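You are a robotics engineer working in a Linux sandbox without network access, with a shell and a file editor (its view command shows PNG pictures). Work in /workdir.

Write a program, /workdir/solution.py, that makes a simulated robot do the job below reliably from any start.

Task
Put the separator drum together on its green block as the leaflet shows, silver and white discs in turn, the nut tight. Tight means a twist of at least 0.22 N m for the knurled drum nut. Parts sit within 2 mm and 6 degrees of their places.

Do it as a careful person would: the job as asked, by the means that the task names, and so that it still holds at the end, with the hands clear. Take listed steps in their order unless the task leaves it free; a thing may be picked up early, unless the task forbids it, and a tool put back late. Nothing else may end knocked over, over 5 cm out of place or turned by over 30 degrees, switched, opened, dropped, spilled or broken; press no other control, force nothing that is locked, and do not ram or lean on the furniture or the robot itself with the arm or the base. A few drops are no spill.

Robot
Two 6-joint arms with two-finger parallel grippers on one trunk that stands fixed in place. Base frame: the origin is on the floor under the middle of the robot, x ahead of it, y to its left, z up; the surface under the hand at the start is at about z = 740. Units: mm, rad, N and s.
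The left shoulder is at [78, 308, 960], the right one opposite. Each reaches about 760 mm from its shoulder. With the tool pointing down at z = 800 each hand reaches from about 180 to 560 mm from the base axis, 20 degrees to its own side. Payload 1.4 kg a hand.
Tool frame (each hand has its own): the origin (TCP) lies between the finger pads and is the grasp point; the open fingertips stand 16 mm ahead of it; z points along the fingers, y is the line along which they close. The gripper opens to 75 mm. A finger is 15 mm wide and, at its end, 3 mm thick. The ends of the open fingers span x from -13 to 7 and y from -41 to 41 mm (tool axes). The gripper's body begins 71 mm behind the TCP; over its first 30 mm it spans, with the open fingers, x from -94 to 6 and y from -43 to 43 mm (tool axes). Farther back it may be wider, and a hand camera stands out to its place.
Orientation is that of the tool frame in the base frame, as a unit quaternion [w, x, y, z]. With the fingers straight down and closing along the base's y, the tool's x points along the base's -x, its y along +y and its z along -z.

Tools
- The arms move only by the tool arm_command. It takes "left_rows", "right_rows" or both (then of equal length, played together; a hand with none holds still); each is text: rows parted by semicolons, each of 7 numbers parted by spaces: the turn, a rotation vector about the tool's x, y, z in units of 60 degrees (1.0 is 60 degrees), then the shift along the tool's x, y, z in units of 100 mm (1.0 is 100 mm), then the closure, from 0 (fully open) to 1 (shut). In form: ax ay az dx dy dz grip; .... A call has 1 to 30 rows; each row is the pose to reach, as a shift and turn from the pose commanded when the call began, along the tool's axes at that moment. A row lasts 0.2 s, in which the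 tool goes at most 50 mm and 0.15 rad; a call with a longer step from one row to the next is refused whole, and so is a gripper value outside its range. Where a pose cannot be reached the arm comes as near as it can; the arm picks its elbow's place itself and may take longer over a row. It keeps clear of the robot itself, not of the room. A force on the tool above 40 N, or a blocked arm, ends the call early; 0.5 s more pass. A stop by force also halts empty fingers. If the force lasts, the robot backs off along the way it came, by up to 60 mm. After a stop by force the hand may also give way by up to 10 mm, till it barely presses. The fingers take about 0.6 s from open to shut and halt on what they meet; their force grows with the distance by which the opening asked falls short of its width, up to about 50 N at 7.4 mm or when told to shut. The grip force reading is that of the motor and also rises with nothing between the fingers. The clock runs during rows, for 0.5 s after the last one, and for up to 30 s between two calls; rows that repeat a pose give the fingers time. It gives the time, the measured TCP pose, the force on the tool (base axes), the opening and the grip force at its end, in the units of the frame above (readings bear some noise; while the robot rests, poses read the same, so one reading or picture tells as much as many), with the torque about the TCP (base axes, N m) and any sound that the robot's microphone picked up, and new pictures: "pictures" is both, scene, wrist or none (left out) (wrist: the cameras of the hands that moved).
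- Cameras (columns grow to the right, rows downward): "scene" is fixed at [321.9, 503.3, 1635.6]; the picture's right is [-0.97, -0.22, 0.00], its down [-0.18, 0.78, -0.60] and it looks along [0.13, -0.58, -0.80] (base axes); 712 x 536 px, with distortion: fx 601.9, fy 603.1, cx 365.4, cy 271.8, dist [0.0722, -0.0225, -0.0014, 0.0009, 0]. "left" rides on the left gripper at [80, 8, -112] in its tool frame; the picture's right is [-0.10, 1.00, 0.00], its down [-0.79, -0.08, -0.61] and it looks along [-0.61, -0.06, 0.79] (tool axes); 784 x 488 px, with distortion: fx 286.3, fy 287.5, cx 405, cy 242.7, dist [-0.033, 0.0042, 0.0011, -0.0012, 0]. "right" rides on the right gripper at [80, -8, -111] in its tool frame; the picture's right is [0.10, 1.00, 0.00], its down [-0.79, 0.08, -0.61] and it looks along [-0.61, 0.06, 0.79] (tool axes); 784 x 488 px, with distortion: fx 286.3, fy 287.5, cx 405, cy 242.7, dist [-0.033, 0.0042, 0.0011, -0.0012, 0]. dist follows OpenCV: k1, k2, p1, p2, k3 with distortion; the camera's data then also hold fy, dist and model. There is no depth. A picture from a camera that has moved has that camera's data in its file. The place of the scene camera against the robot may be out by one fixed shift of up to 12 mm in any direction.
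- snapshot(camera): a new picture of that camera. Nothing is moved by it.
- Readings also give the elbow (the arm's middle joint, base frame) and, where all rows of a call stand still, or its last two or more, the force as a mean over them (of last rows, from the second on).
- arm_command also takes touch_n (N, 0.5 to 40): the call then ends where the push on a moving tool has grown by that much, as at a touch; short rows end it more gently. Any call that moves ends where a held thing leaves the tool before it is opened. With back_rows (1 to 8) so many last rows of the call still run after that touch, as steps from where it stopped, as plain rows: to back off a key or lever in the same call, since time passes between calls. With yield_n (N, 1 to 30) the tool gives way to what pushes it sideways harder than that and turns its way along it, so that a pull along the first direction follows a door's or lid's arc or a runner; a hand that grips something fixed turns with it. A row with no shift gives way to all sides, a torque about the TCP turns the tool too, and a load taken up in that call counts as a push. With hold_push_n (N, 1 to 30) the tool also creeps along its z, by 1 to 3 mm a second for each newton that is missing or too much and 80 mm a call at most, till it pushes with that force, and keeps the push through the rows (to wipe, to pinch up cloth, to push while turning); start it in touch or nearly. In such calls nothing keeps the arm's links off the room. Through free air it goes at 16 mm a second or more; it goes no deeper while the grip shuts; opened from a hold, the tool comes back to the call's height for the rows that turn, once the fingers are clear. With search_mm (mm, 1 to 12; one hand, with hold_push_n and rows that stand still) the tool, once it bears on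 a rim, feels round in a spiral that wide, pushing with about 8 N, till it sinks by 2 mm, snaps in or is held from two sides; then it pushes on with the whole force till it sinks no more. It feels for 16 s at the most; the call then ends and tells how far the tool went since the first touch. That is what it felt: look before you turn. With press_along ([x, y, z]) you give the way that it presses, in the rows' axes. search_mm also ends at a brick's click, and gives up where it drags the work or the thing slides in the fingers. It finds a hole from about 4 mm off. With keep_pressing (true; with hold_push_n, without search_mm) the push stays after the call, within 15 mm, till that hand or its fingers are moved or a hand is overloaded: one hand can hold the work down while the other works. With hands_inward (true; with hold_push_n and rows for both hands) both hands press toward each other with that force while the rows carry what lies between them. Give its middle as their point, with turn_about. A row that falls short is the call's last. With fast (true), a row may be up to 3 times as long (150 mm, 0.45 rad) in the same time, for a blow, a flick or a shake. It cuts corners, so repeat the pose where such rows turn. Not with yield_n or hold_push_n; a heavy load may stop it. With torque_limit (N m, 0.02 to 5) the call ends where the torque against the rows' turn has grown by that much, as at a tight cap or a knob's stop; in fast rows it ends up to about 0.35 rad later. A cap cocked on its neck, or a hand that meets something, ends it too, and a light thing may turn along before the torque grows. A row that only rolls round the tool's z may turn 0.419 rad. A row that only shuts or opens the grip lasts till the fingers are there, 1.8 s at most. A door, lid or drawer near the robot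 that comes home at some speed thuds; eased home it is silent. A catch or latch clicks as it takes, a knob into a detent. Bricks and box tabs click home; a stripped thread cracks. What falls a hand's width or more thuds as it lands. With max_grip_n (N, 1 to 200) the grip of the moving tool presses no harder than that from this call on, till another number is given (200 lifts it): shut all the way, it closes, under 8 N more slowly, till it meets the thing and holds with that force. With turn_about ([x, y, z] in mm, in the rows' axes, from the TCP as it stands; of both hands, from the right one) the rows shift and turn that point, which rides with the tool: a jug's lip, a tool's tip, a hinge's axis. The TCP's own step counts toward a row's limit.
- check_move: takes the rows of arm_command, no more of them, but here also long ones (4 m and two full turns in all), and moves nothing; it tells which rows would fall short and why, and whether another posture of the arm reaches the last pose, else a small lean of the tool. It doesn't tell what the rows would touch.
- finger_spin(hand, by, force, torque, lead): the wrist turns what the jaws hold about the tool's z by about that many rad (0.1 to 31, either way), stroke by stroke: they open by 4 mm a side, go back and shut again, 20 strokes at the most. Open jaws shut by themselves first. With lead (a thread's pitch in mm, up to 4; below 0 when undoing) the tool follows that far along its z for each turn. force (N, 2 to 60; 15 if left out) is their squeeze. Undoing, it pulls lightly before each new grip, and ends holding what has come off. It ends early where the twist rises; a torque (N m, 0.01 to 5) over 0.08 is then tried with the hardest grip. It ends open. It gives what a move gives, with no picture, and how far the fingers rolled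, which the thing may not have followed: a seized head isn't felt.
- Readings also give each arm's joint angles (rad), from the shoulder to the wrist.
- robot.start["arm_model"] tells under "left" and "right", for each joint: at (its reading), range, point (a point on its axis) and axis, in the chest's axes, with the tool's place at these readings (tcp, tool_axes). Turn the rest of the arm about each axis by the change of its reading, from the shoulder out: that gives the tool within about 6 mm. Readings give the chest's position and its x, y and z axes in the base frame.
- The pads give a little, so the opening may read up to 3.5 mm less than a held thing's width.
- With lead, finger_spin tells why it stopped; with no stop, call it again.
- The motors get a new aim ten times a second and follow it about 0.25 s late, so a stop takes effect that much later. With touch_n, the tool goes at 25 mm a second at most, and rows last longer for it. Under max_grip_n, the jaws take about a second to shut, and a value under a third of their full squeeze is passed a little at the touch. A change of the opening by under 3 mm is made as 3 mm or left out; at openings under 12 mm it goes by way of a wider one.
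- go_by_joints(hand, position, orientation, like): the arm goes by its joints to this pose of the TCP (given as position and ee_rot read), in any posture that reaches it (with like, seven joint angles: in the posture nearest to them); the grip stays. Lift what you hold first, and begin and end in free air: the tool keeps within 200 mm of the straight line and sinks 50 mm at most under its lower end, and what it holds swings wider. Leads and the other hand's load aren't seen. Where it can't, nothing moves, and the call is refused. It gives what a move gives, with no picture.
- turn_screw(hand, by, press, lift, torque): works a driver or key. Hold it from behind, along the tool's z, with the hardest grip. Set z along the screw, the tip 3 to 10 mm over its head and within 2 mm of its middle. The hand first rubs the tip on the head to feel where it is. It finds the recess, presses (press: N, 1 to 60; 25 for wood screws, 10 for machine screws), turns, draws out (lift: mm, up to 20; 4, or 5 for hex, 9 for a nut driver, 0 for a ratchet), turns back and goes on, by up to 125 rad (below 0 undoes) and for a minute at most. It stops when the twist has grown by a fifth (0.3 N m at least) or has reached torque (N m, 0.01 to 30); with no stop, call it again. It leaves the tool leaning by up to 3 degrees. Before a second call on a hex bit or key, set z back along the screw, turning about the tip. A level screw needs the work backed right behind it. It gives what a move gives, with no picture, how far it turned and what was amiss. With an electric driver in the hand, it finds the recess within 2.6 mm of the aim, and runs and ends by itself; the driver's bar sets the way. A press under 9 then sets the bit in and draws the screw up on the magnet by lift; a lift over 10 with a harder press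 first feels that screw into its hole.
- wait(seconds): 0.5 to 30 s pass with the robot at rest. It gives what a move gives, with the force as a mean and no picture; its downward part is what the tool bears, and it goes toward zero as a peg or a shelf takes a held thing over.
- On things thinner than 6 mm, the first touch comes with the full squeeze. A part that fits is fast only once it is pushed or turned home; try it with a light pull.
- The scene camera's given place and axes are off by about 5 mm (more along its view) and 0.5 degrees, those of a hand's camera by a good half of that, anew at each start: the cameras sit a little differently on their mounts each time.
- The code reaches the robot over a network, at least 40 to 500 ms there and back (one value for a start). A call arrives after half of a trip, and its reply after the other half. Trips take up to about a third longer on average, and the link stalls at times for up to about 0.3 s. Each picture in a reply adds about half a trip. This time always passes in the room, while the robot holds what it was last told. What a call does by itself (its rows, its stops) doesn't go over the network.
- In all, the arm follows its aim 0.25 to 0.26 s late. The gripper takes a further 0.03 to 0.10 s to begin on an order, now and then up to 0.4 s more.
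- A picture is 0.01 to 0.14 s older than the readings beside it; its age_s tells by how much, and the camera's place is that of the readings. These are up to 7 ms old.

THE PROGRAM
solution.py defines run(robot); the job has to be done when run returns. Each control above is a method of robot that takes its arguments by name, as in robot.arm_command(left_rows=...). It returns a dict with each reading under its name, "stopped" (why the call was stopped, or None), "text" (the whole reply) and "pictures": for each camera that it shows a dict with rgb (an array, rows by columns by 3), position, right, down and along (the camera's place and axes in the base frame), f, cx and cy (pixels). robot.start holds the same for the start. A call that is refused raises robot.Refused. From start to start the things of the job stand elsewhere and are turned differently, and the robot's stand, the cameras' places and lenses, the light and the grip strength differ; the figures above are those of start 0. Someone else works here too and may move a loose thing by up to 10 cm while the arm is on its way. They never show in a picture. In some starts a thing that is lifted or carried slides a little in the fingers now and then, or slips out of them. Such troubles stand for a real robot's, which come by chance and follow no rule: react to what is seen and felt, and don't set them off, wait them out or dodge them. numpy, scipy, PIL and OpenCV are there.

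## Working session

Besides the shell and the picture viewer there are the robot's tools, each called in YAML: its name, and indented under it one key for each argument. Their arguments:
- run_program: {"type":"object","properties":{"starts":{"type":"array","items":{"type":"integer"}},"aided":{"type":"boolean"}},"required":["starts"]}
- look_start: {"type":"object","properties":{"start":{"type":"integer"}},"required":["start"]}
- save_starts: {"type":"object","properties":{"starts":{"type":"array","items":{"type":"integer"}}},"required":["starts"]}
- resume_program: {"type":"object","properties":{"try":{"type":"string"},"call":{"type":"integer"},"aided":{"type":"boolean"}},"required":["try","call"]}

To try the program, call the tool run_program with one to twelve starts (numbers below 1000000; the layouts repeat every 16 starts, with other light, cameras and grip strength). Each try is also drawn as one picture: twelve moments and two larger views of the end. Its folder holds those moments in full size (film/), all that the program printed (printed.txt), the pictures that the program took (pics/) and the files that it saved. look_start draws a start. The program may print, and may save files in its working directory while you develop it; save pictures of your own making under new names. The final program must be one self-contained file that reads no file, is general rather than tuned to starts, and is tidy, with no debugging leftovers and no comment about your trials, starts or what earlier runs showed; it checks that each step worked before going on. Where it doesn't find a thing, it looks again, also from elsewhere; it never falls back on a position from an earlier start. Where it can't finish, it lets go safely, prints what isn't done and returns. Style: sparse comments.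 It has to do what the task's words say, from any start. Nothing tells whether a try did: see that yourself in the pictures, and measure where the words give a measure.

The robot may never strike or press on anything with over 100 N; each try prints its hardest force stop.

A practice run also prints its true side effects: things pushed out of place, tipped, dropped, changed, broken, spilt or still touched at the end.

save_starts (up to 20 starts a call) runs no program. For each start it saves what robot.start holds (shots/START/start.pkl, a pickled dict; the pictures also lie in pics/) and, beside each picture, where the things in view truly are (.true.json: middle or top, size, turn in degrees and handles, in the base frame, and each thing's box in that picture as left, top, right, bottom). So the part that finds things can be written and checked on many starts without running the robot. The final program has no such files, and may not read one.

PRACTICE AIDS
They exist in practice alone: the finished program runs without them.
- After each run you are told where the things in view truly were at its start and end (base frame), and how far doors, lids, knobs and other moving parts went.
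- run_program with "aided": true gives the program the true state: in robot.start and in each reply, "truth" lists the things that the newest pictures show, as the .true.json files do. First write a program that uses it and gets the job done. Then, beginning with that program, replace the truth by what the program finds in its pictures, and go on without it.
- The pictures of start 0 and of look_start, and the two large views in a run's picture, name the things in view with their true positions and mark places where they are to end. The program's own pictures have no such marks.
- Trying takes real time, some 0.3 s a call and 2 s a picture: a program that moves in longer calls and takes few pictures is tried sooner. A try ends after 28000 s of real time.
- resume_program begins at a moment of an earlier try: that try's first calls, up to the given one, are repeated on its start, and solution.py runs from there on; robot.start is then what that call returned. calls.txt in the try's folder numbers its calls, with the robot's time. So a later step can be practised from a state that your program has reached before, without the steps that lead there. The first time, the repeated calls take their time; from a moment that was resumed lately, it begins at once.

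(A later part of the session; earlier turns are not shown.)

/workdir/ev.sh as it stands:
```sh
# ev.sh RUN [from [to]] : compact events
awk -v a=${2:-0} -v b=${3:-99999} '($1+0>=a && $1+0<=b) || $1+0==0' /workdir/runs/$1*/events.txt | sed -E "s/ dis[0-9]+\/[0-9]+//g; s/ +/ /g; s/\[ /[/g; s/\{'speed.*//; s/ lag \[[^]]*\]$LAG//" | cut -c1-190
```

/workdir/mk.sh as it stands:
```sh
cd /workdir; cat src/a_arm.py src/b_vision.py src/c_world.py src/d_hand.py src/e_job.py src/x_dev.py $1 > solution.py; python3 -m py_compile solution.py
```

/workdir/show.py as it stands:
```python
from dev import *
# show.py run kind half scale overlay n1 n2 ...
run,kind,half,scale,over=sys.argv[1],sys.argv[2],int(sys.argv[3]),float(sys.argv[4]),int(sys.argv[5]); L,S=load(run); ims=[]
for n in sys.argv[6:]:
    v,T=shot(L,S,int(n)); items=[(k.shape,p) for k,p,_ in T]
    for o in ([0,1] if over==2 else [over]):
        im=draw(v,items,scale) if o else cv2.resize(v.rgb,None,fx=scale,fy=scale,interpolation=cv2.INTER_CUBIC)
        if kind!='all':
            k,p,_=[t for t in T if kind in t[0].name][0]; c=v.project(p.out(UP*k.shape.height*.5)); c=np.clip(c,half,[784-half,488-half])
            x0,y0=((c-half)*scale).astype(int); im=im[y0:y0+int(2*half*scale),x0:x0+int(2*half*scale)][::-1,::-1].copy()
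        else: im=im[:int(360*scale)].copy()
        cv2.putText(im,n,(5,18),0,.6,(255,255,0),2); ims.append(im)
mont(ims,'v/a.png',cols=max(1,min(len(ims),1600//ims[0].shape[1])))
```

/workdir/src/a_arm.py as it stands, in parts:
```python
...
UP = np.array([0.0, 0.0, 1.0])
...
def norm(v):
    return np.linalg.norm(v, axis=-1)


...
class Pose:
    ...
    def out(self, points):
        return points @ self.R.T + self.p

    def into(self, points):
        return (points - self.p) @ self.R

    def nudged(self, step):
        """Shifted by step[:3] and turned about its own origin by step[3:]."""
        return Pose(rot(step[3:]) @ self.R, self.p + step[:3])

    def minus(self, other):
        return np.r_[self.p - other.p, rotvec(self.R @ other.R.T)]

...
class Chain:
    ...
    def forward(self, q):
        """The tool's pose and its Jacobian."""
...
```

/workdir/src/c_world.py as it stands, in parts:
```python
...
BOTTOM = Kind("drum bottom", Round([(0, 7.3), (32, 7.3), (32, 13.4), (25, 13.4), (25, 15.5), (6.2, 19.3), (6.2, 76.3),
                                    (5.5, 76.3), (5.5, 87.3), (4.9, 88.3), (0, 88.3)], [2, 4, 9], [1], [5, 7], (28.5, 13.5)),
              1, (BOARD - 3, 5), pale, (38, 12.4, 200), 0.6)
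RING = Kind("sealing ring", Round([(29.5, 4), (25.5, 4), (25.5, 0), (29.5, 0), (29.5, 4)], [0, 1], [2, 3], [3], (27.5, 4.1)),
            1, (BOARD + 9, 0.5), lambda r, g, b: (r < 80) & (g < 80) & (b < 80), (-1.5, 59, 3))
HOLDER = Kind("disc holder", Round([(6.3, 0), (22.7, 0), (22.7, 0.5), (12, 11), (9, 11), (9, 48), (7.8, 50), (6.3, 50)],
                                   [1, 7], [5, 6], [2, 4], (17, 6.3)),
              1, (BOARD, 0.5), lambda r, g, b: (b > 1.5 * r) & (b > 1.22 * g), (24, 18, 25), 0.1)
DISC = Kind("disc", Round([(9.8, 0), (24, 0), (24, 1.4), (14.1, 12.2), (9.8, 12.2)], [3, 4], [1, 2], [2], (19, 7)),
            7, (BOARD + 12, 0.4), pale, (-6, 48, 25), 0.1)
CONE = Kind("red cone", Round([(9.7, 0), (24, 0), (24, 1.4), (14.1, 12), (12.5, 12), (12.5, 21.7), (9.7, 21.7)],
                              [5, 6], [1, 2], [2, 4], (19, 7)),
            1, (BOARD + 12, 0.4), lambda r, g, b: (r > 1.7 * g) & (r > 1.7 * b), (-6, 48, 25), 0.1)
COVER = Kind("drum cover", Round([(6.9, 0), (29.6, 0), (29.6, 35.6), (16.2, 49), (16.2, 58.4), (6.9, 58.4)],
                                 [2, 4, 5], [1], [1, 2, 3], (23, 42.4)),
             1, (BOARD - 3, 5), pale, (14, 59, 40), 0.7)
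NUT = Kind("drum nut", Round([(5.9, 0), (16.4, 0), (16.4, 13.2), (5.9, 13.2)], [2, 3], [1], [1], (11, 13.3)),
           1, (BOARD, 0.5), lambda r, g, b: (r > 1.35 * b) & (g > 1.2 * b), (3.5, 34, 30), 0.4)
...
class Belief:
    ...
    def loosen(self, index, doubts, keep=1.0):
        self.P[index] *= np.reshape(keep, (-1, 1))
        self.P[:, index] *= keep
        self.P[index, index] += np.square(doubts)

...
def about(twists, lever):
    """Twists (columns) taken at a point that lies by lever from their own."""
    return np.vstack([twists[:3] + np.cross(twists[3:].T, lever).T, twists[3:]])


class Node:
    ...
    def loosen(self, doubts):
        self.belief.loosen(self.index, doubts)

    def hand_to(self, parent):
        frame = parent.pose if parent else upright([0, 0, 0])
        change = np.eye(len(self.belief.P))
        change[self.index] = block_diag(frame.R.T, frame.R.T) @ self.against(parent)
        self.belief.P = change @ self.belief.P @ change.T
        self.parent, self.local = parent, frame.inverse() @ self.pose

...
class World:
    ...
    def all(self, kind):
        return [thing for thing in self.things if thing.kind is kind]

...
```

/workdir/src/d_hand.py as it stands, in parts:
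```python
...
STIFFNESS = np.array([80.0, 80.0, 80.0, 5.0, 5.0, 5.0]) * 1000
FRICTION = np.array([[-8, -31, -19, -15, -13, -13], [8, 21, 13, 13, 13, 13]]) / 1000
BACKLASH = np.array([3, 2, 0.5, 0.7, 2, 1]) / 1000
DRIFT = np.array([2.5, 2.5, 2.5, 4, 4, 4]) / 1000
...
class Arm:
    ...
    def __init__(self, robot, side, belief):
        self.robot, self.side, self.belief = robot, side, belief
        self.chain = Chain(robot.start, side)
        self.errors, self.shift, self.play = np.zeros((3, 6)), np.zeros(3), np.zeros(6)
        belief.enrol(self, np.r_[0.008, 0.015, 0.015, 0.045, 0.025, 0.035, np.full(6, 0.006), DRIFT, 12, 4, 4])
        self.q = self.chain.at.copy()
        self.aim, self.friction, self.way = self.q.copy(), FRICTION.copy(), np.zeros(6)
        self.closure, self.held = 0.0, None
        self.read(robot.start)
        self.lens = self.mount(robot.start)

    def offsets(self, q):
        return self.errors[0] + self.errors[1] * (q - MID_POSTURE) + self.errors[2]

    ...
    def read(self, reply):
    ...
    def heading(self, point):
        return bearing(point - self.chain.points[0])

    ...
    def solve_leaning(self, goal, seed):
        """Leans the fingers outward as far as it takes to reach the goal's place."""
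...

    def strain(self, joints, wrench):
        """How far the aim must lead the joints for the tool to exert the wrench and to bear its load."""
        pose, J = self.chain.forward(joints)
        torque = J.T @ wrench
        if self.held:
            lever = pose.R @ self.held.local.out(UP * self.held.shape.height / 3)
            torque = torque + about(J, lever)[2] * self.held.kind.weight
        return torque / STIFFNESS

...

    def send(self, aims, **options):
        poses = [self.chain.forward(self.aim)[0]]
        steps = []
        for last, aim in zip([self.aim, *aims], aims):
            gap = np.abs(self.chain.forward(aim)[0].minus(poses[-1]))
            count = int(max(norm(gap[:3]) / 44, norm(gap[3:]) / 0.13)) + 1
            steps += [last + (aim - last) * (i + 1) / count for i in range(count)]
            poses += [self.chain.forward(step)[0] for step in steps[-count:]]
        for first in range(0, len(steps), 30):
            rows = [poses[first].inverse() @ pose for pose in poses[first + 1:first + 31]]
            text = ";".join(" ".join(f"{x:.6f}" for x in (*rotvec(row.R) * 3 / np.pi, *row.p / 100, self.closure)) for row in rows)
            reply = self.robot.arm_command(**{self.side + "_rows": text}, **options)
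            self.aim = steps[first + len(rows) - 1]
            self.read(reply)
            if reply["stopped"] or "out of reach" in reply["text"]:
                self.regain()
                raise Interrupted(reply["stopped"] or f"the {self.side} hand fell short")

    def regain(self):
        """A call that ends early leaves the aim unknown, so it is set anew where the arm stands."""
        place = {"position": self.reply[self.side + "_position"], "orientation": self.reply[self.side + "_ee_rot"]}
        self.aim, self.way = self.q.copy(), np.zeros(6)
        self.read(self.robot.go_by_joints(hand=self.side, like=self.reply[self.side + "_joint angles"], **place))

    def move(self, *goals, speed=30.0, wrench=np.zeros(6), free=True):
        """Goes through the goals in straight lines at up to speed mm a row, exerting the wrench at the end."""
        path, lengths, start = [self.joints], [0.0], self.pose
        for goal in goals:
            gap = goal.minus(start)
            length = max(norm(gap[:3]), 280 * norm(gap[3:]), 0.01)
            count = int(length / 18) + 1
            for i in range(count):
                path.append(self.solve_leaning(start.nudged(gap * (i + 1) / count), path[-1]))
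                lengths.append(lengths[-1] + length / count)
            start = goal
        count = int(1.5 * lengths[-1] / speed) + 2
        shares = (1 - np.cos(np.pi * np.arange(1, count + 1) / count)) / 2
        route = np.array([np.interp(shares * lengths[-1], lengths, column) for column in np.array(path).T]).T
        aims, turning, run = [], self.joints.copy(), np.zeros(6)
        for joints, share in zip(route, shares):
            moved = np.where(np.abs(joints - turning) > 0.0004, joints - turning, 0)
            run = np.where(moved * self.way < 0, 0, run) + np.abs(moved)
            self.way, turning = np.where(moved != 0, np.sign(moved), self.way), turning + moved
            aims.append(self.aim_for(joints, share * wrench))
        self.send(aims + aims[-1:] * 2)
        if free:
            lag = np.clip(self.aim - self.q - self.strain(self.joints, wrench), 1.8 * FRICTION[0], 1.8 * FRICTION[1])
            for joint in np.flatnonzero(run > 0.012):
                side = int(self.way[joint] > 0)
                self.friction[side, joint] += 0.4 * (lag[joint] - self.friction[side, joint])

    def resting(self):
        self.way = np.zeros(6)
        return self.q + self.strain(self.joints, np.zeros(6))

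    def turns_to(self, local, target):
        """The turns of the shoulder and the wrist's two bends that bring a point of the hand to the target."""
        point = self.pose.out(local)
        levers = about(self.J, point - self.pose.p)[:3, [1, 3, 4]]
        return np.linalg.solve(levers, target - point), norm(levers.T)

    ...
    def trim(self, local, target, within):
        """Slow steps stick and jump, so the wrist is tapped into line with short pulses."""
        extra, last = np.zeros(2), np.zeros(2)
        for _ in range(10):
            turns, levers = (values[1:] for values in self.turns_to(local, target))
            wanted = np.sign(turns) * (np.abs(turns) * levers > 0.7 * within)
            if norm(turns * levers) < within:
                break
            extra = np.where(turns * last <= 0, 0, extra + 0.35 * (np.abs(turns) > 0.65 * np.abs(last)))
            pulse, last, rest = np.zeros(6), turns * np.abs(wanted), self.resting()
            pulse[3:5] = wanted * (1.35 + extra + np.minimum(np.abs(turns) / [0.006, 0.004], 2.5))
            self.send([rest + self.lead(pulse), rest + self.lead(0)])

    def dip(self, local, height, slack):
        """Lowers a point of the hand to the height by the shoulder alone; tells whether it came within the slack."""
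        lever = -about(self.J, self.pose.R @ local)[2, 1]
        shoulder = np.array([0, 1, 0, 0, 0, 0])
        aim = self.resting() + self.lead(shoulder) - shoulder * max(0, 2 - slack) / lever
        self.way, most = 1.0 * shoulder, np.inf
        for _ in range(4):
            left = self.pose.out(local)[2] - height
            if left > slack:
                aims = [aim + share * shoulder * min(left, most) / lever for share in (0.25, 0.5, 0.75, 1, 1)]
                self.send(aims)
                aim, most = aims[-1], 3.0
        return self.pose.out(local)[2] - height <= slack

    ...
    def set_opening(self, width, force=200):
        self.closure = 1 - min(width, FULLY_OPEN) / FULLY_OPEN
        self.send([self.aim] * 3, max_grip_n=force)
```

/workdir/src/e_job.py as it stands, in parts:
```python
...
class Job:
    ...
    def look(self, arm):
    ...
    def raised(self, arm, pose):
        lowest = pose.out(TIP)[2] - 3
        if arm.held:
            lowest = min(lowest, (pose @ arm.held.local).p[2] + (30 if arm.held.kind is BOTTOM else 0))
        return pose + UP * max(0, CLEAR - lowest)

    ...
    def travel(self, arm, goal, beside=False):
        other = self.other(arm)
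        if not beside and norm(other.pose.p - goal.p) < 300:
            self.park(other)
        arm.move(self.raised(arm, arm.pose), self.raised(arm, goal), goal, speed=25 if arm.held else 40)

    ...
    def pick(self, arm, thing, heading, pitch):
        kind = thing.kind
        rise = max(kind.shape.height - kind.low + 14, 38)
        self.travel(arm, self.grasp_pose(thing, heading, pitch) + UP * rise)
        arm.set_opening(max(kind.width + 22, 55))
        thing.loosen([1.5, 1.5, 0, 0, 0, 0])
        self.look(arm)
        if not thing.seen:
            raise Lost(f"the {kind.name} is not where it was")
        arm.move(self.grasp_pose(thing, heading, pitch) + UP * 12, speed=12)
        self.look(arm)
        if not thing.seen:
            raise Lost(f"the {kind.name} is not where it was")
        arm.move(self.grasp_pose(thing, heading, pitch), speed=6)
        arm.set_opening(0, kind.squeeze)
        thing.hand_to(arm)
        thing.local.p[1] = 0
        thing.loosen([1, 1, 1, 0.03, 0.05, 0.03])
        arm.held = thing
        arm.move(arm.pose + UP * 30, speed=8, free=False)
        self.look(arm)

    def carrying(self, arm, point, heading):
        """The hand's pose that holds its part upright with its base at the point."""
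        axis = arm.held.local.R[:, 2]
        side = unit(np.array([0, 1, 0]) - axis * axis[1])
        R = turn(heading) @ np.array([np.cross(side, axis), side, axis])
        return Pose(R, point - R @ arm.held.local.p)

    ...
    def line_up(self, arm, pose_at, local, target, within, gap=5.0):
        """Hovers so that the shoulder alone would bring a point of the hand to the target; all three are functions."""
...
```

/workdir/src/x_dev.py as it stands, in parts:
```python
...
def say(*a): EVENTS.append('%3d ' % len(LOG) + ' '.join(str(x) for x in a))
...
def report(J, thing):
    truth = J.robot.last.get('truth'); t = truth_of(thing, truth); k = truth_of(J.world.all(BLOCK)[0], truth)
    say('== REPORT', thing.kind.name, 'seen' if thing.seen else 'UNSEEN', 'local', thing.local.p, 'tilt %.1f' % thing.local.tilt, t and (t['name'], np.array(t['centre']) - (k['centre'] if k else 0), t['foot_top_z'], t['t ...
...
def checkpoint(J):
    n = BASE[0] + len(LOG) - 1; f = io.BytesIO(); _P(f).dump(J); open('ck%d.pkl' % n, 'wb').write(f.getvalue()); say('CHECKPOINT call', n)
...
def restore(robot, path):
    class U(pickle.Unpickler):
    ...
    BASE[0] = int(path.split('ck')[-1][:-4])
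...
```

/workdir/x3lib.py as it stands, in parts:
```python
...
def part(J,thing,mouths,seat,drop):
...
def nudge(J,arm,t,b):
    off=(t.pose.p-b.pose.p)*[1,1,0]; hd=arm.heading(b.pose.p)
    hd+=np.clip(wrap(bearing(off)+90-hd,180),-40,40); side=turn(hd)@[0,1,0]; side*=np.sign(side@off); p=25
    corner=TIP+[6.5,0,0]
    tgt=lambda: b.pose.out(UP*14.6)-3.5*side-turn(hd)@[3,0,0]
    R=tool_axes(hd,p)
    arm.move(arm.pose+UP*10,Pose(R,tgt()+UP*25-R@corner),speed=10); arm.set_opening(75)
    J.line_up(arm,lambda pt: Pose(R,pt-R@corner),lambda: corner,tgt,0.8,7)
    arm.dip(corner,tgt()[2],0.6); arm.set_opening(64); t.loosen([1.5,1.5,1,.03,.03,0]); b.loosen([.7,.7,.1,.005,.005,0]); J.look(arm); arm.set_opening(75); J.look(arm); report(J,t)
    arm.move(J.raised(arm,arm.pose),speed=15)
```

```bash
cd /workdir && python3 - <<'E'
s=open('src/d_hand.py').read()
s=s.replace('''FRICTION = np.array([[-8, -31, -19, -15, -13, -13], [8, 21, 13, 13, 13, 13]]) / 1000
''','''SAG = np.array([0, -5, -2.5, -0.7, 0, 0]) / 1000
FRICTION = np.array([7, 24.5, 18.5, 16, 12, 12.5]) / 1000
''')
s=s.replace("self.aim, self.friction, self.way = self.q.copy(), FRICTION.copy(), np.zeros(6)","self.aim, self.way = self.q.copy(), np.zeros(6)")
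a=s.index('    def strain('); b=s.index('    def send(')
s=s[:a]+'''    def lead(self, way, joints=None, wrench=np.zeros(6)):
        """How far the aim must lead the joints for them to go that way, to bear the load and to exert the wrench."""
        pose, J = self.chain.forward(self.joints if joints is None else joints)
        torque, lead = J.T @ wrench, SAG + way * FRICTION
        if self.held:
            lever = pose.R @ self.held.local.out(UP * self.held.shape.height / 3)
            torque = torque + about(J, lever)[2] * self.held.kind.weight
        lead[1] *= (norm((pose.p - self.chain.points[0])[:2]) - 58) / 392
        return lead + torque / STIFFNESS

    def aim_for(self, joints, wrench):
        reading = joints - self.offsets(joints - self.errors[0]) + self.way * BACKLASH
        return reading + self.lead(self.way, joints, wrench)

'''+s[b:]
a=s.index('    def move('); b=s.index('    def turns_to(')
s=s[:a]+'''    def move(self, *goals, speed=30.0, wrench=np.zeros(6), **options):
        """Goes through the goals in straight lines at up to speed mm a row, exerting the wrench at each."""
        aims, start, joints, turning = [], self.pose, self.joints, self.joints.copy()
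        for goal in goals:
            gap = goal.minus(start)
            length = max(norm(gap[:3]), 280 * norm(gap[3:]))
            if length < 0.5 and goal is not goals[-1]:
                continue
            count = int(1.5 * length / speed) + 2
            for share in (1 - np.cos(np.pi * np.arange(1, count + 1) / count)) / 2:
                joints = self.solve_leaning(start.nudged(gap * share), joints)
                moved = np.where(np.abs(joints - turning) > 0.0006, joints - turning, 0)
                self.way, turning = np.where(moved != 0, np.sign(moved), self.way), turning + moved
                aims.append(self.aim_for(joints, share * wrench))
            aims += aims[-1:] * 2
            start = goal
        self.send(aims, **options)

'''+s[b:]
s=s.replace('''            pulse, last, rest = np.zeros(6), turns * np.abs(wanted), self.resting()
''','''            pulse, last, self.way = np.zeros(6), turns * np.abs(wanted), np.zeros(6)
''').replace("self.send([rest + self.lead(pulse), rest + self.lead(0)])","self.send([self.q + self.lead(pulse), self.q + self.lead(0)])")
s=s.replace("aim = self.resting() + self.lead(shoulder)","aim = self.q + self.lead(shoulder)")
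open('src/d_hand.py','w').write(s)
s=open('src/e_job.py').read().replace(', free=False','');open('src/e_job.py','w').write(s)
s=open('x3lib.py').read()
s=s.replace("arm.move(arm.pose+UP*10,Pose(R,tgt()+UP*25-R@corner),speed=10); arm.set_opening(75)","arm.move(J.raised(arm,arm.pose),speed=15); arm.set_opening(75); J.travel(arm,Pose(R,tgt()+UP*25-R@corner)); J.look(arm)")
open('x3lib.py','w').write(s)
E
cp x3lib.py x4.py && cat >> x4.py <<'E'
@guarded
def run(robot):
    J=restore(robot,'012_start0/ck81.pkl'); W=J.world
    t=W.all(RING)[0]; b=W.all(BOTTOM)[0]; arm=J.arms['right']; b.loosen([1,1,.2,.02,.02,0])
    nudge(J,arm,t,b); checkpoint(J)
    part(J,W.all(HOLDER)[0],[(0,88.3,{})],17,3); checkpoint(J)
    D=sorted(W.all(DISC),key=lambda d:d.pose.p[0])
    for i,d in enumerate(D[:2]): part(J,d,[(10,67,dict(within=.8))],20+4*i,8); checkpoint(J)
E
sh mk.sh x4.py
```

```text
(no output)
```

resume_program:
  try: "012_start0"
  call: 81
  aided: true

```text
start 0: the program ran to its end; ended at 312 s after 98 calls; force stops 0; side effects: none; picture: runs/015_start0/film.png
truly, at the start (base frame, mm): green drum block middle [454.0, -79.0, 752.0], turned -158.0 degrees; drum bottom middle [556.0, -270.0, 794.0], turned -19.0 degrees; rubber sealing ring middle [431.0, -356.0, 761.0], turned 1.0 degrees; disc holder middle [525.0, -354.0, 775.0], turned 1.0 degrees; silver disc middle [377.0, 134.0, 768.0], turned 2.0 degrees; white disc middle [380.0, 54.0, 768.0], turned 2.0 degrees; silver disc middle [449.0, 216.0, 768.0], turned 2.0 degrees; white disc middle [525.0, 139.0, 768.0], turned 2.0 degrees; silver disc middle [528.0, 59.0, 768.0], turned 2.0 degrees; white disc middle [454.0, 57.0, 768.0], turned 2.0 degrees; silver disc middle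 [375.0, 214.0, 768.0], turned 2.0 degrees; red dividing cone middle [451.0, 136.0, 773.0], turned 2.0 degrees; drum cover middle [391.0, -261.0, 779.0], turned -64.0 degrees; knurled drum nut middle [484.0, -293.0, 756.0], turned 1.0 degrees; white drying board middle [472.0, -295.0, 749.0], turned 1.0 degrees; noodle machine crank middle [574.0, 644.0, 927.0], turned to 0.0 degrees (shut 0.0, open 360.0)
truly, at the end (base frame, mm): green drum block middle [454.0, -79.0, 752.0], turned -158.0 degrees; drum bottom middle [454.0, -78.0, 800.0], turned 22.0 degrees; rubber sealing ring middle [454.0, -77.0, 772.0], turned 40.0 degrees; disc holder middle [453.0, -78.0, 798.0], turned 41.0 degrees; silver disc middle [453.0, -78.0, 786.0], turned -14.0 degrees; white disc middle [380.0, 54.0, 768.0], turned 2.0 degrees; silver disc middle [449.0, 216.0, 768.0], turned 2.0 degrees; white disc middle [525.0, 139.0, 768.0], turned 2.0 degrees; silver disc middle [528.0, 59.0, 768.0], turned 2.0 degrees; white disc middle [454.0, 56.0, 768.0], turned 2.0 degrees; silver disc middle [453.0, -78.0, 782.0], turned -23.0 degrees; red dividing cone middle [451.0, 136.0, 773.0], turned 2.0 degrees; drum cover middle [391.0, -261.0, 779.0], turned -64.0 degrees; knurled drum nut middle [484.0, -293.0, 756.0], turned 1.0 degrees; peg board middle [451.0, 136.0, 760.0], turned 2.0 degrees; white drying board middle [472.0, -295.0, 749.0], turned 1.0 degrees
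truly, parts that move: noodle machine crank turns from 0 (shut) to 360 (open) degrees: 0 at the start, 0 to 0 on the way, 0 at the end
```

```bash
cd /workdir && sh ev.sh 015
```

```text
 2 move r t136 [468.3 -110.7 886. ] d [0. 0. 72.5] err [-1.3 0. -2.3 -0. 0.3 0.1] 
 3 grip r (75,) 75.0 0.0 shift [1.1 0.6 3.7]
 4 move r t141 [450.2 -78. 813.5] d [-17.9 32.1 -73.9] err [-0.6 1.2 -1.3 -0.2 0.2 0.3] 
 5 look r jump [0.1 0.2 0.9] blo58/0 rin66/0 bot56/10 con43/2
 6 move r t144 [453.3 -76.3 795.3] d [3.7 0.4 -17.8] err [0.3 -0.5 0.3 0.2 -0. -0. ] 
 6 trim 0.53 -> 0.53 in 0
 7 look r jump [-0.6 -0.4 -1. ] blo58/1 rin67/1 bot53/5 con36/1
 10 dip True 6.4 -> 0.6 [-2.3 -1.3 -5.8]
 11 grip r (64,) 64.0 0.1 shift [-0.2 -0.1 -0.7]
 12 look r jump [0.2 -0.2 0.1] blo58/0 rin67/13 bot61/1 con39/2
 13 grip r (75,) 75.0 0.1 shift [0. 0. 0.]
 14 look r jump [-0.1 0.5 0.3] blo57/1 rin69/3 con39/2
 14 == REPORT sealing ring seen local [-0.7 0.7 14.1] tilt 0.7 ('rubber sealing ring', array([0., 2., 20.]), [770.0, 774.0], 0, 41.0, [59.0, 59.0, 4.0])
 15 move r t158 [450.8 -78.3 885.1] d [0. 0. 96.6] err [-0.1 -0.1 -1.6 -0. 0.2 -0. ] 
 15 CHECKPOINT call 95
 15 PLAN disc holder right -6.82661302032475 20
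 16 move r t163 [521.3 -355.1 828.8] d [70.7 -276.8 -54.8] err [0.7 -0.7 -0. -0.4 -0.2 -0.1] 
 17 grip r (55,) 55.0 0.0 shift [-0.3 -0.2 -0.8]
 18 look r jump [0.6 2.1 0.3] hol76/2 nut46/2
 19 move r t168 [521.1 -355.1 800.8] d [-1.3 -1.2 -27.4] err [1.1 1. 0.9 0.1 -0.3 -0.1] 
 20 look r jump [0. -0.4 -0.2] hol74/0 nut49/1
 21 move r t170 [521. -355. 788.9] d [-1.2 -0.6 -12.7] err [0.9 -0.1 1.2 0. -0.2 -0.1] 
 22 grip r (0, 25) 18.1 24.3 shift [-0.1 -0.8 -1.5]
 23 move r t176 [521.8 -355.9 818.6] d [0. 0. 30.] err [-0.6 -0.2 -1.5 -0. 0.3 -0. ] 
 24 look r jump [0.3 -0.1 0.3] hol67/0 nut48/1
 24 held disc holder seen local [8.8 0.1 37.4] at [526.1 -356.7 779.2] tilt 0.8 open 18.1 true tilt 0 err [-0.3 -0.4 0.4]
 26 move r t184 [452.4 -81.2 907.1] d [-69. 275. 89.7] err [-0.5 -0.8 -0.1 -0.3 0.1 0.1] 
 27 look r jump [-0. 0.1 0.5] blo50/0 hol59/0 rin67/5 bot65/0 con45/1
 27 held disc holder seen local [8.9 0.1 37.2] at [455.2 -80.1 869.5] tilt 0.3 open 18.1 true tilt 1 err [0.2 -0.8 0.6]
 28 move r t187 [453.1 -80.9 888.3] d [1.2 1.1 -19.2] err [0.6 0.2 0.7 -0.1 -0.2 0.1] 
 30 trim 0.70 -> 0.31 in 2
 31 look r jump [-0.4 -0.3 -1.2] blo51/1 hol54/1 rin67/1 bot67/3 con47/1
 31 held disc holder seen local [9. 0.2 37. ] at [455.7 -79.5 849.9] tilt 0.2 open 18.1 true tilt 1 err [-0.2 -1.2 1. ]
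 35 trim 0.66 -> 0.18 in 4
 36 look r jump [0.1 -0.1 0.1] blo51/0 hol56/0 rin70/0 bot65/1 con47/1
 36 held disc holder seen local [9. 0.2 36.9] at [456.2 -79.3 850.3] tilt 0.1 open 18.1 true tilt 1 err [0.3 -0.9 1.4]
 38 dip True 11.0 -> -2.1 [-3.1 -1.7 -13.1]
 39 move r t200 [452.3 -81.5 855. ] d [1.2 0.8 -20.1] err [0.3 -0. 0.3 0. -0.1 0. ] 
 40 move r t202 [452.4 -81.4 835.3] d [-0.1 0.1 -20. ] err [-0.2 -0.3 0.7 -0. 0. 0. ] 
 41 move r t204 [452.5 -81.3 816. ] d [0.3 0.4 -20. ] err [-1. -0.7 0.5 0. 0.1 -0.1] 
 42 move r t206 [452.5 -81.3 814.8] d [1. 0.7 -1.7] err [0.4 -0.1 1.5 -0. -0. 0.1] 
 43 shake [-0. 0.6 -0.4]
 43 left 1.104889636185753
 44 look r jump [-0.3 -0.1 -0.5] blo51/0 hol65/4 rin67/26 bot61/6 con45/0
 44 held disc holder seen local [8.9 0.2 36.6] at [455.5 -78.9 777.8] tilt 0.8 open 18.1 true tilt 1 err [-0.7 -0.9 0.9]
 45 grip r (34,) 34.2 0.0 shift [-0. -0. 0.]
 46 move r t214 [452.6 -80.9 885.7] d [0. 0. 70.3] err [-0.9 -0.4 0.4 -0.1 0.2 0.1] 
 47 look r jump [0.3 -0. 0.2] blo51/1 hol61/0 rin69/0 bot70/2 con47/1
 47 == REPORT disc holder seen local [0.1 0.1 16.6] tilt 0.4 ('disc holder', array([0., 1., 46.]), [773.0, 823.0], 0, 43.0, [46.0, 44.0, 50.0])
 47 CHECKPOINT call 127
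 47 PLAN disc left -15.449194364135932 20
 48 move l t219 [371.5 213.9 808.5] d [62.2 -180.4 -137.8] err [-2.7 0.2 0.3 0. -0. -0.3] 
 49 grip l (70,) 70.0 0.1 shift [1.1 -0.6 0.1]
 50 look l jump [1.2 -0.2 0.5] blo52/2 hol58/1 rin55/1 bot40/1 con50/0
 51 move l t223 [371.9 213.5 782.6] d [0.8 0.2 -26.8] err [-1.2 -0.5 0.3 -0.2 -0.1 -0. ] 
 52 look l jump [0.6 0.1 0.5] blo56/1 hol62/1 rin56/1 bot38/2 con56/0
 53 move l t226 [371.8 213.4 770.6] d [0.6 0.3 -12.7] err [-2.6 -0.2 0.1 -0. -0.1 -0.2] 
 54 grip l (0, 25) 47.0 23.9 shift [-0.3 0.1 -0.9]
 55 move l t231 [369. 213.3 799.8] d [0. 0. 30.] err [-0.1 -0.1 -0.2 0.1 0.3 0. ] 
 56 look l jump [0.4 0.2 0.4] blo58/5 rin54/4 bot39/0
 56 held disc seen local [-4.8 -0. 10.2] at [377. 211.3 792. ] tilt 0.5 open 47.0 true tilt 0 err [1. -0.5 0.3]
 57 move r t235 [307.5 -389.1 945.3] d [-146.3 -308.8 55.8] err [0.8 -0.5 0.2 0.3 -0. 0.2] 
 59 move l t243 [449.9 -73.8 877.1] d [80.5 -287.3 77.1] err [-1. -0.4 1.1 -0.1 0. 0.1] 
 60 look l jump [-2. 1.7 -5.9] blo51/3 hol55/3 rin65/2 cov58/0
 60 held disc seen local [-5. 0. 10.2] at [452.7 -77.9 864.1] tilt 0.9 open 47.0 true tilt 1 err [1.6 -0.7 0.4]
 61 move l t246 [449.6 -73.9 852.1] d [2.7 -1.5 -20.1] err [-1.3 0.3 -1.2 0.2 0.1 -0.1] 
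 62 move l t248 [449.6 -73.9 834.1] d [1.3 -0.2 -16.8] err [-0.5 -0.6 0.1 -0.1 -0.1 -0. ] 
 63 look l jump [0.2 -0.4 1.6] blo46/4 hol56/2 rin63/1 cov56/0
 63 held disc seen local [-4.9 0.1 10.1] at [455.2 -80.3 827.9] tilt 0.4 open 47.0 true tilt 1 err [1. -0.1 0.1]
 64 move l t251 [450.6 -74.9 827.1] d [1.3 -0.1 -8.7] err [1.6 -2. 2.3 -0.5 -0.7 0. ] 
 65 trim 2.20 -> 0.70 in 1
 66 look l jump [-0.5 0.2 -0.8] blo53/5 hol54/1 rin68/1 cov58/0 bot59/5
 66 held disc seen local [-4.8 0.1 10.1] at [456.6 -81.1 821. ] tilt 0.4 open 47.0 true tilt 1 err [1.5 -0.8 0.3]
 68 dip True 12.9 -> -1.1 [-2.7 2.8 -14. ]
 69 move l t258 [449.9 -74. 795. ] d [1.8 -1.1 -20.2] err [0.4 0.5 0.4 -0.1 0. 0.2] 
 70 move l t259 [449.9 -74. 793. ] d [-0.4 -0.5 -2.3] err [1. -0.4 1. -0.2 -0.1 0. ] 
 70 left 1.035708726511963
 71 look l jump [0.6 -0.4 0.5] blo50/1 hol63/16 rin63/1 cov58/3 bot50/6
 71 held disc seen local [-4.7 0.1 9.8] at [457.2 -80. 786.9] tilt 0.5 open 47.0 true tilt 1 err [1.3 -0.6 0.1]
 72 grip l (64,) 64.0 0.0 shift [0.3 -0.4 0.1]
 73 move l t265 [451.8 -75.2 885.6] d [0. 0. 91.] err [-0.5 0.7 -5.4 0.3 0.3 -0.3] 
 74 look l jump [-0.4 -0.4 2.2] blo54/8 hol53/0 rin65/2 cov56/0 bot63/3
 74 == REPORT disc seen local [-0.2 0.2 19.6] tilt 0.4 ('silver disc', array([0., 1., 30.]), [776.0, 788.0], 0, -23.0, [48.0, 47.0, 12.0])
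 74 CHECKPOINT call 154
 74 PLAN disc left -27.739367820556506 20
 75 move l t271 [374.5 134.6 808.8] d [-76.4 209.5 -73.5] err [-1. 0.5 -3.7 0.1 0.2 0. ] 
 76 grip l (70,) 70.0 0.1 shift [-0. 0.2 -0.1]
 77 look l jump [1. -0.4 1. ] cov50/1 con50/3
 78 move l t275 [374.7 134.8 782.8] d [0.2 -0.2 -23.2] err [-2.2 0.4 -1.4 0.1 0.2 -0.1] 
 79 look l jump [-0.2 0.8 -0.8] cov49/1 con54/0
 80 move l t278 [374.6 134.7 770.9] d [2.4 -1.3 -9.7] err [-0.5 -0.3 0.3 -0.1 -0.2 -0.2] 
 81 grip l (0, 25) 46.6 24.3 shift [-0.3 0.1 -0.6]
 82 move l t282 [373.8 134.5 800.5] d [0. 0. 30.] err [-0.1 -0.3 -0.9 0.1 0.1 -0. ] 
 83 look l jump [-0.1 -0.4 0.2] cov50/1
 83 held disc seen local [-2.7 0.2 9.9] at [379. 131.1 791.4] tilt 0.2 open 46.6 true tilt 0 err [1.1 -0.4 0.7]
 84 move l t290 [451. -75.6 877.5] d [77.4 -209.3 77.7] err [-0.4 0.4 2.3 0. -0.1 0.2] 
 85 look l jump [-0.7 0.8 -2. ] blo51/2 hol52/1 rin64/1 nut63/1 cov59/3 bot61/2
 85 held disc seen local [-2.9 0.2 10.1] at [454.6 -78.5 869.3] tilt 0.3 open 46.5 true tilt 1 err [1.6 -0.1 0.5]
 86 move l t293 [450.9 -75.2 857.8] d [0.9 -0.9 -20. ] err [-0.3 2.6 -2.5 0.3 0.3 0.1] 
 87 move l t295 [450.9 -75.3 835.2] d [0.3 -2.6 -20. ] err [0. 0.2 0.9 -0.1 -0. -0. ] 
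 88 look l jump [0.4 -0.3 1. ] blo50/2 hol51/2 rin70/2 cov58/1 bot57/12
 88 held disc seen local [-2.8 0.2 10.1] at [455.9 -79.6 828.6] tilt 0.1 open 46.5 true tilt 1 err [2. -0.1 -0.1]
 89 move l t298 [451.8 -76.3 827.6] d [0.5 -0.8 -9.5] err [0.6 -0.9 1.1 -0.2 -0.2 0. ] 
 90 trim 0.93 -> 0.72 in 1
 91 look l jump [-0. 0.1 0.1] blo48/5 rin67/1 cov59/0 bot56/2
 91 held disc seen local [-2.8 0.2 10. ] at [456.8 -81. 820.4] tilt 0.1 open 46.5 true tilt 1 err [0.8 -0.6 0.6]
 93 dip True 12.2 -> -1.8 [-2.6 2.6 -14. ]
 94 move l t305 [450.9 -75.4 797.6] d [1.3 -1.1 -17.4] err [0.6 -0.6 3.2 -0.2 -0.1 -0. ] 
 95 move l t306 [450.9 -75.4 797.6] d [-0.6 0.6 -3.2] err [-0.2 0.1 -0.7 -0.2 -0.1 -0. ] 
 95 left -0.6579206825399879
 96 look l jump [-0. -0.2 0.2] blo54/0 hol63/3 rin66/2 cov57/0 bot50/6
 96 held disc seen local [-2.9 0.2 10. ] at [455.3 -79.7 788.8] tilt 0.3 open 46.5 true tilt 1 err [1.5 -0.2 -0. ]
 97 grip l (64,) 63.6 0.1 shift [-0.2 0.2 -0.3]
 98 move l t312 [450.6 -75.4 885.5] d [0. 0. 88.8] err [0.7 0.9 -0.4 -0.1 0.3 0.1] 
 99 look l jump [0.6 -0.6 3.2] blo52/5 hol51/2 rin68/3 cov57/0 bot66/7
 99 == REPORT disc seen local [-0.4 0.4 23.5] tilt 0.2 ('silver disc', array([-1., 1., 34.]), [780.0, 792.0], 0, -14.0, [48.0, 47.0, 12.0])
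 99 CHECKPOINT call 179
```

```bash
cd /workdir && cp x3lib.py x4.py && cat >> x4.py <<'E'
@guarded
def run(robot):
    J=restore(robot,'015_start0/ck179.pkl'); W=J.world
    D=[d for d in W.all(DISC) if d.parent is None]
    for i,d in enumerate(D): part(J,d,[(10,67,dict(within=.8))],27.5+3.7*i,6)
    checkpoint(J)
    part(J,W.all(CONE)[0],[(10,67,dict(within=.8))],46,6); checkpoint(J)
    part(J,W.all(COVER)[0],[(49,88.3,dict(within=.8))],17.4,1); checkpoint(J)
E
sh mk.sh x4.py
```

```text
(no output)
```

resume_program:
  try: "015_start0"
  call: 179
  aided: true

```text
start 0: the program ran to its end; ended at 628 s after 176 calls; force stops 0; side effects: none; picture: runs/016_start0/film.png
truly, at the start (base frame, mm): green drum block middle [454.0, -79.0, 752.0], turned -158.0 degrees; drum bottom middle [556.0, -270.0, 794.0], turned -19.0 degrees; rubber sealing ring middle [431.0, -356.0, 761.0], turned 1.0 degrees; disc holder middle [525.0, -354.0, 775.0], turned 1.0 degrees; silver disc middle [377.0, 134.0, 768.0], turned 2.0 degrees; white disc middle [380.0, 54.0, 768.0], turned 2.0 degrees; silver disc middle [449.0, 216.0, 768.0], turned 2.0 degrees; white disc middle [525.0, 139.0, 768.0], turned 2.0 degrees; silver disc middle [528.0, 59.0, 768.0], turned 2.0 degrees; white disc middle [454.0, 57.0, 768.0], turned 2.0 degrees; silver disc middle [375.0, 214.0, 768.0], turned 2.0 degrees; red dividing cone middle [451.0, 136.0, 773.0], turned 2.0 degrees; drum cover middle [391.0, -261.0, 779.0], turned -64.0 degrees; knurled drum nut middle [484.0, -293.0, 756.0], turned 1.0 degrees; white drying board middle [472.0, -295.0, 749.0], turned 1.0 degrees; noodle machine crank middle [574.0, 644.0, 927.0], turned to 0.0 degrees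 (shut 0.0, open 360.0)
truly, at the end (base frame, mm): green drum block middle [454.0, -79.0, 752.0], turned -158.0 degrees; drum bottom middle [454.0, -78.0, 800.0], turned 22.0 degrees; rubber sealing ring middle [454.0, -77.0, 772.0], turned 40.0 degrees; disc holder middle [453.0, -78.0, 798.0], turned 41.0 degrees; silver disc middle [453.0, -78.0, 786.0], turned -15.0 degrees; white disc middle [453.0, -77.0, 806.0], turned -4.0 degrees; silver disc middle [453.0, -78.0, 798.0], turned -28.0 degrees; white disc middle [453.0, -77.0, 802.0], turned -23.0 degrees; silver disc middle [453.0, -78.0, 794.0], turned -22.0 degrees; white disc middle [453.0, -78.0, 790.0], turned -11.0 degrees; silver disc middle [452.0, -78.0, 782.0], turned -24.0 degrees; red dividing cone middle [454.0, -78.0, 815.0], turned -18.0 degrees; drum cover middle [454.0, -78.0, 803.0], turned -41.0 degrees; knurled drum nut middle [484.0, -293.0, 756.0], turned 1.0 degrees; peg board middle [451.0, 136.0, 760.0], turned 2.0 degrees; white drying board middle [472.0, -295.0, 749.0], turned 1.0 degrees
truly, parts that move: noodle machine crank turns from 0 (shut) to 360 (open) degrees: 0 at the start, 0 to 0 on the way, 0 at the end
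```

```bash
cd /workdir && sh ev.sh 016 | grep -E "REPORT|PLAN|CHECK|dip|shake|left|!!|Error|Trouble|UNSEEN"
```

```text
 1 PLAN disc left -31.790572820014475 20
 20 dip True 12.7 -> -0.3 [-1.9 1.9 -13. ]
 21 left -0.9908651812095144
 25 == REPORT disc seen local [-0.3 0.8 27.5] tilt 0.4 ('white disc', array([-1., 2., 38.]), [784.0, 796.0], 0, -10.0, [48.0, 47.0, 12.0])
 25 PLAN disc left -27.3200078324688 20
 44 dip True 11.1 -> 1.4 [-1.5 1.5 -9.7]
 45 left 0.9649291110355804
 49 == REPORT disc seen local [0.1 0.3 31.1] tilt 0.4 ('silver disc', array([-1., 2., 42.]), [788.0, 800.0], 0, -15.0, [48.0, 47.0, 12.0])
 49 PLAN disc left -12.341355958489617 20
 70 dip True 9.3 -> 2.4 [-1.2 1.2 -6.9]
 72 left 0.17480217970526724
 76 == REPORT disc seen local [0.2 -0.3 34.6] tilt 0.6 ('silver disc', array([-1., 2., 46.]), [792.0, 804.0], 0, -27.0, [48.0, 47.0, 12.0])
 76 PLAN disc left -19.23684394295454 20
 95 dip True 13.3 -> 0.0 [-2.6 2.5 -13.3]
 96 left 0.7196194615303071
100 == REPORT disc seen local [0.4 0.6 39.3] tilt 0.4 ('white disc', array([-1., 2., 50.]), [796.0, 808.0], 0, -22.0, [48.0, 47.0, 12.0])
100 PLAN disc left -37.56814598783194 20
121 dip True 13.9 -> 0.8 [-1.7 1.7 -13.2]
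122 left -0.6350396085091319
126 == REPORT disc seen local [-0.1 0.4 43. ] tilt 0.3 ('white disc', array([-1., 2., 54.]), [800.0, 812.0], 0, -4.0, [48.0, 47.0, 12.0])
126 CHECKPOINT call 304
126 PLAN red cone left -22.841918178364672 20
146 dip True 13.4 -> 2.4 [-2. 2. -11.]
146 left 1.41397795633943
150 == REPORT red cone seen local [-0.3 -0.1 47.8] tilt 0.2 ('red dividing cone', array([-1., 1., 63.]), [804.0, 826.0], 0, -18.0, [48.0, 47.0, 22.0])
150 CHECKPOINT call 328
150 PLAN drum cover right 6.3952797092504 20
172 dip True 12.0 -> 0.7 [-2.7 -1.5 -11.3]
173 left -0.42802258594572606
177 == REPORT drum cover seen local [0. -0.2 17.8] tilt 0.2 ('drum cover', array([0., 1., 51.]), [774.0, 832.0], 0, -41.0, [59.0, 59.0, 58.0])
177 CHECKPOINT call 355
```

```bash
cd /workdir
sh ev.sh 016 150; python3 show.py 016 all 0 1 0 166 171 177
```

```text
150 look l jump [0.2 0.6 1.8] blo56/6 rin68/3 cov57/0 bot69/7 con73/0
150 == REPORT red cone seen local [-0.3 -0.1 47.8] tilt 0.2 ('red dividing cone', array([-1., 1., 63.]), [804.0, 826.0], 0, -18.0, [48.0, 47.0, 22.0])
150 CHECKPOINT call 328
150 PLAN drum cover right 6.3952797092504 20
151 move l t582 [307.5 389.1 945.3] d [-141.9 461.6 61.3] err [0.9 0.2 -0.7 0.1 0.1 0. ] 
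152 move r t586 [387.6 -263.2 837.5] d [77.6 128.8 -116.4] err [0.2 0.9 -0.8 -0.2 0.1 0.1] 
153 grip r (81,) 75.0 0.1 shift [-0.6 -0.2 -0.9]
154 look r jump [0.1 0.5 0.7] blo63/0 rin64/2 cov57/0 con47/2
155 move r t590 [388. -263.1 791.1] d [0.6 -1. -45.3] err [-0. 1.2 0.8 0.1 -0.2 0.1] 
156 look r jump [0. -0.1 -0.1] blo61/1 rin62/2 nut51/2 cov61/0 con42/1
157 move r t593 [387.6 -262.9 779.1] d [-0.4 -0.9 -12.8] err [0.4 -0.1 -0.1 -0. -0. -0. ] 
158 grip r (0, 40) 58.7 37.3 shift [0.1 -0.4 -0.1]
159 move r t598 [388.1 -263.3 808.9] d [0. 0. 30.] err [0.6 -0.8 -1.8 -0. 0.2 -0.3] 
160 look r jump [0.5 0.3 1. ] blo60/1 rin63/1 cov67/0 con44/1
160 held drum cover seen local [5.3 0.2 28.6] at [393.9 -263.2 779.4] tilt 0.3 open 58.7 true tilt 0 err [1.1 0. 0.7]
161 move r t605 [451.3 -81.8 897.7] d [62.1 182.1 89.7] err [0.5 0.9 -0.2 0.2 -0.1 -0.1] 
162 look r jump [-0.6 -0.2 -0.8] blo53/1 rin67/2 cov54/1 bot57/4 con66/1
162 held drum cover seen local [5.5 0.2 28.6] at [455.1 -78.5 867.9] tilt 0.4 open 58.7 true tilt 0 err [2.5 0.7 0.2]
163 move r t608 [451.3 -81.4 876.6] d [0.1 -0.3 -20. ] err [0.1 0.6 1.1 0.1 -0.2 0.2] 
164 move r t610 [451.3 -81.5 857.8] d [-0.1 -0.7 -20. ] err [1.3 1. 1.7 0.2 -0.5 -0. ] 
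165 move r t612 [451.2 -81.6 839.5] d [-1.3 -1.1 -19.9] err [1. 0.1 1.3 0.3 -0.2 -0.1] 
166 move r t613 [451.2 -81.6 837.1] d [-1. -0.1 -3.7] err [0.7 -0.6 -0. 0.1 -0.4 -0. ] 
167 look r jump [0.1 -0.5 -0.3] blo51/1 rin67/1 cov54/0 bot67/5
167 held drum cover seen local [5.4 0.2 28.7] at [456.4 -80. 808.1] tilt 0.3 open 58.7 true tilt 1 err [1.6 0.1 -0.6]
168 move r t616 [452.3 -80.8 830.1] d [0.3 1.9 -6.7] err [1.3 0.5 1. 0.1 -0.3 -0. ] 
169 trim 1.22 -> 0.76 in 1
170 look r jump [-0.1 -0.2 0. ] blo53/0 rin69/2 cov50/0 bot68/5
170 held drum cover seen local [5.4 0.2 28.7] at [457.5 -78.1 802.3] tilt 0.1 open 58.7 true tilt 1 err [1.8 0. -0.3]
172 dip True 12.0 -> 0.7 [-2.7 -1.5 -11.3]
173 move r t622 [450.9 -81.9 804.2] d [0.9 0.6 -15.7] err [0.7 0.4 -0.5 0.1 -0.2 -0. ] 
173 left -0.42802258594572606
174 look r jump [-0.1 0. -0.1] blo54/1 rin67/1 cov58/3 bot52/7
174 held drum cover seen local [5.6 0.3 28.6] at [455.7 -78.9 774.9] tilt 0.1 open 58.7 true tilt 1 err [1. 0.3 0.2]
175 grip r (75,) 74.8 0.0 shift [0.8 0.4 0.1]
176 move r t628 [452.3 -81.1 885.5] d [0. 0. 81.7] err [-0.3 0.1 -1.5 0. 0.1 -0.1] 
177 look r jump [0. -0.3 -0.1] blo52/0 cov56/0 bot63/6
177 == REPORT drum cover seen local [0. -0.2 17.8] tilt 0.2 ('drum cover', array([0., 1., 51.]), [774.0, 832.0], 0, -41.0, [59.0, 59.0, 58.0])
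177 CHECKPOINT call 355Traceback (most recent call last):
  File "/workdir/show.py", line 5, in <module>
    v,T=shot(L,S,int(n)); items=[(k.shape,p) for k,p,_ in T]
        ~~~~^^^^^^^^^^^^
  File "/workdir/dev.py", line 27, in shot
    i,side,cam,free,things=[s for s in SHOTS if s[0]==n-1][0]
                           ~~~~~~~~~~~~~~~~~~~~~~~~~~~~~~~^^^
IndexError: list index out of range
```

View /workdir/runs/016_start0/film.png

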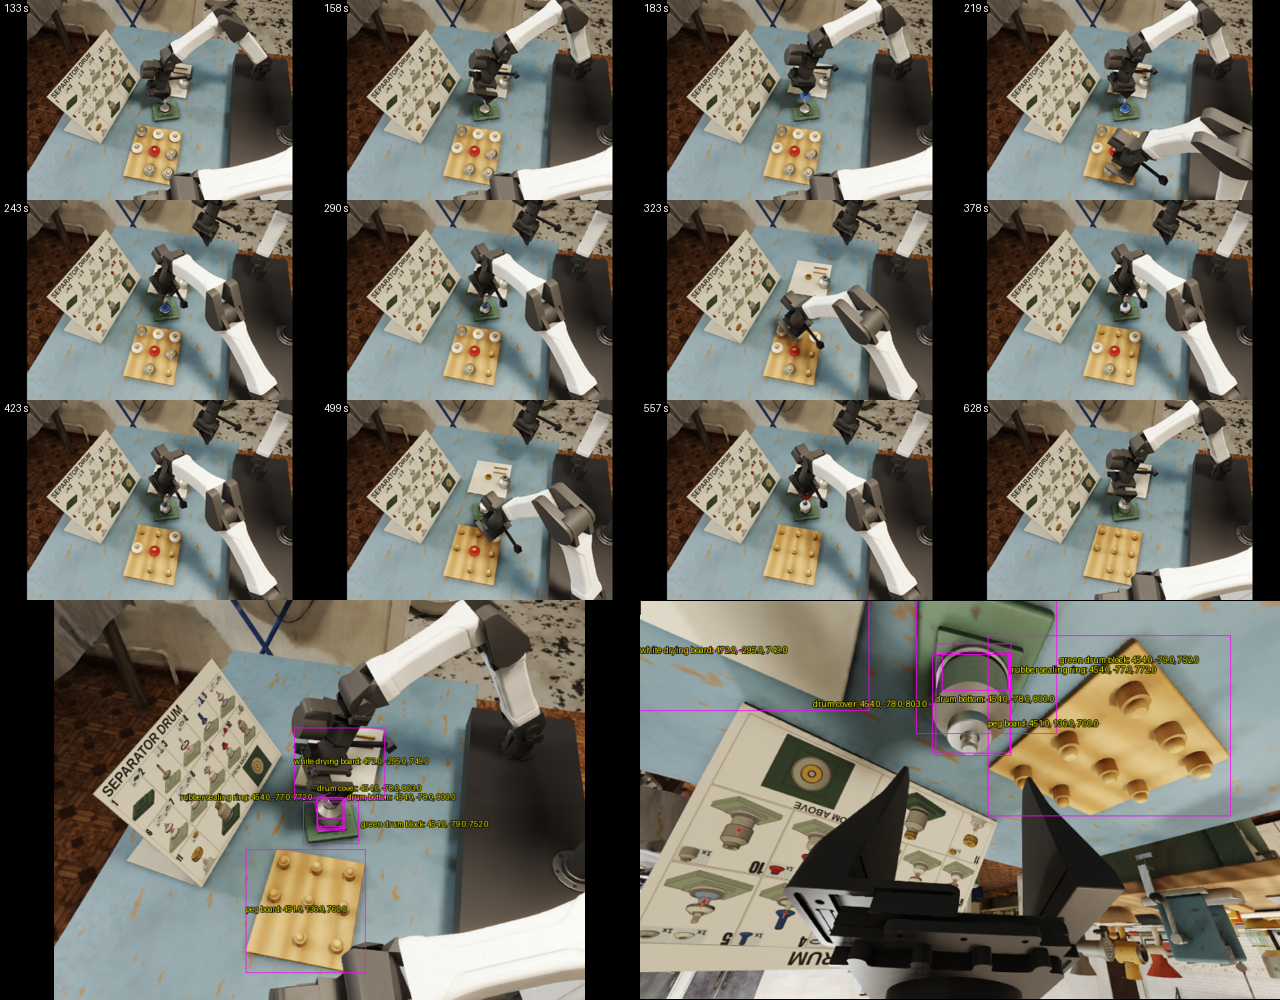

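```bash
cd /workdir && cp x3lib.py x4.py && cat >> x4.py <<'E'
@guarded
def run(robot):
    J=restore(robot,'016_start0/ck355.pkl'); W=J.world
    t=W.all(NUT)[0]; b=W.all(BOTTOM)[0]; arm=J.arms['right']; p=20
    J.pick(arm,t,arm.heading(t.pose.p),p); hd=arm.heading(b.pose.p)
    J.travel(arm,J.carrying(arm,b.pose.p+UP*112,hd)); J.look(arm); checkpoint(J)
    J.line_up(arm,lambda point: J.carrying(arm,point,hd),lambda: t.local.p,lambda: b.pose.out(UP*88.3),.4,5)
    arm.dip(t.local.p,b.pose.out(UP*82)[2],1); J.look(arm); say(b.pose.into(t.pose.p)); report(J,t); checkpoint(J)
    for sw in (-20,-40):
        arm.move(J.carrying(arm,b.pose.out(UP*(b.pose.into(t.pose.p)[2]-1)),hd+sw),speed=15,wrench=np.array([0,0,-1,0,0,0.])); J.look(arm); say(b.pose.into(t.pose.p),arm.reply['right_moment']); report(J,t)
    arm.set_opening(46); arm.held=None; t.hand_to(b); t.loosen([1,1,1,.03,.03,0]); J.look(arm); report(J,t); checkpoint(J)
E
sh mk.sh x4.py
```

```text
(no output)
```

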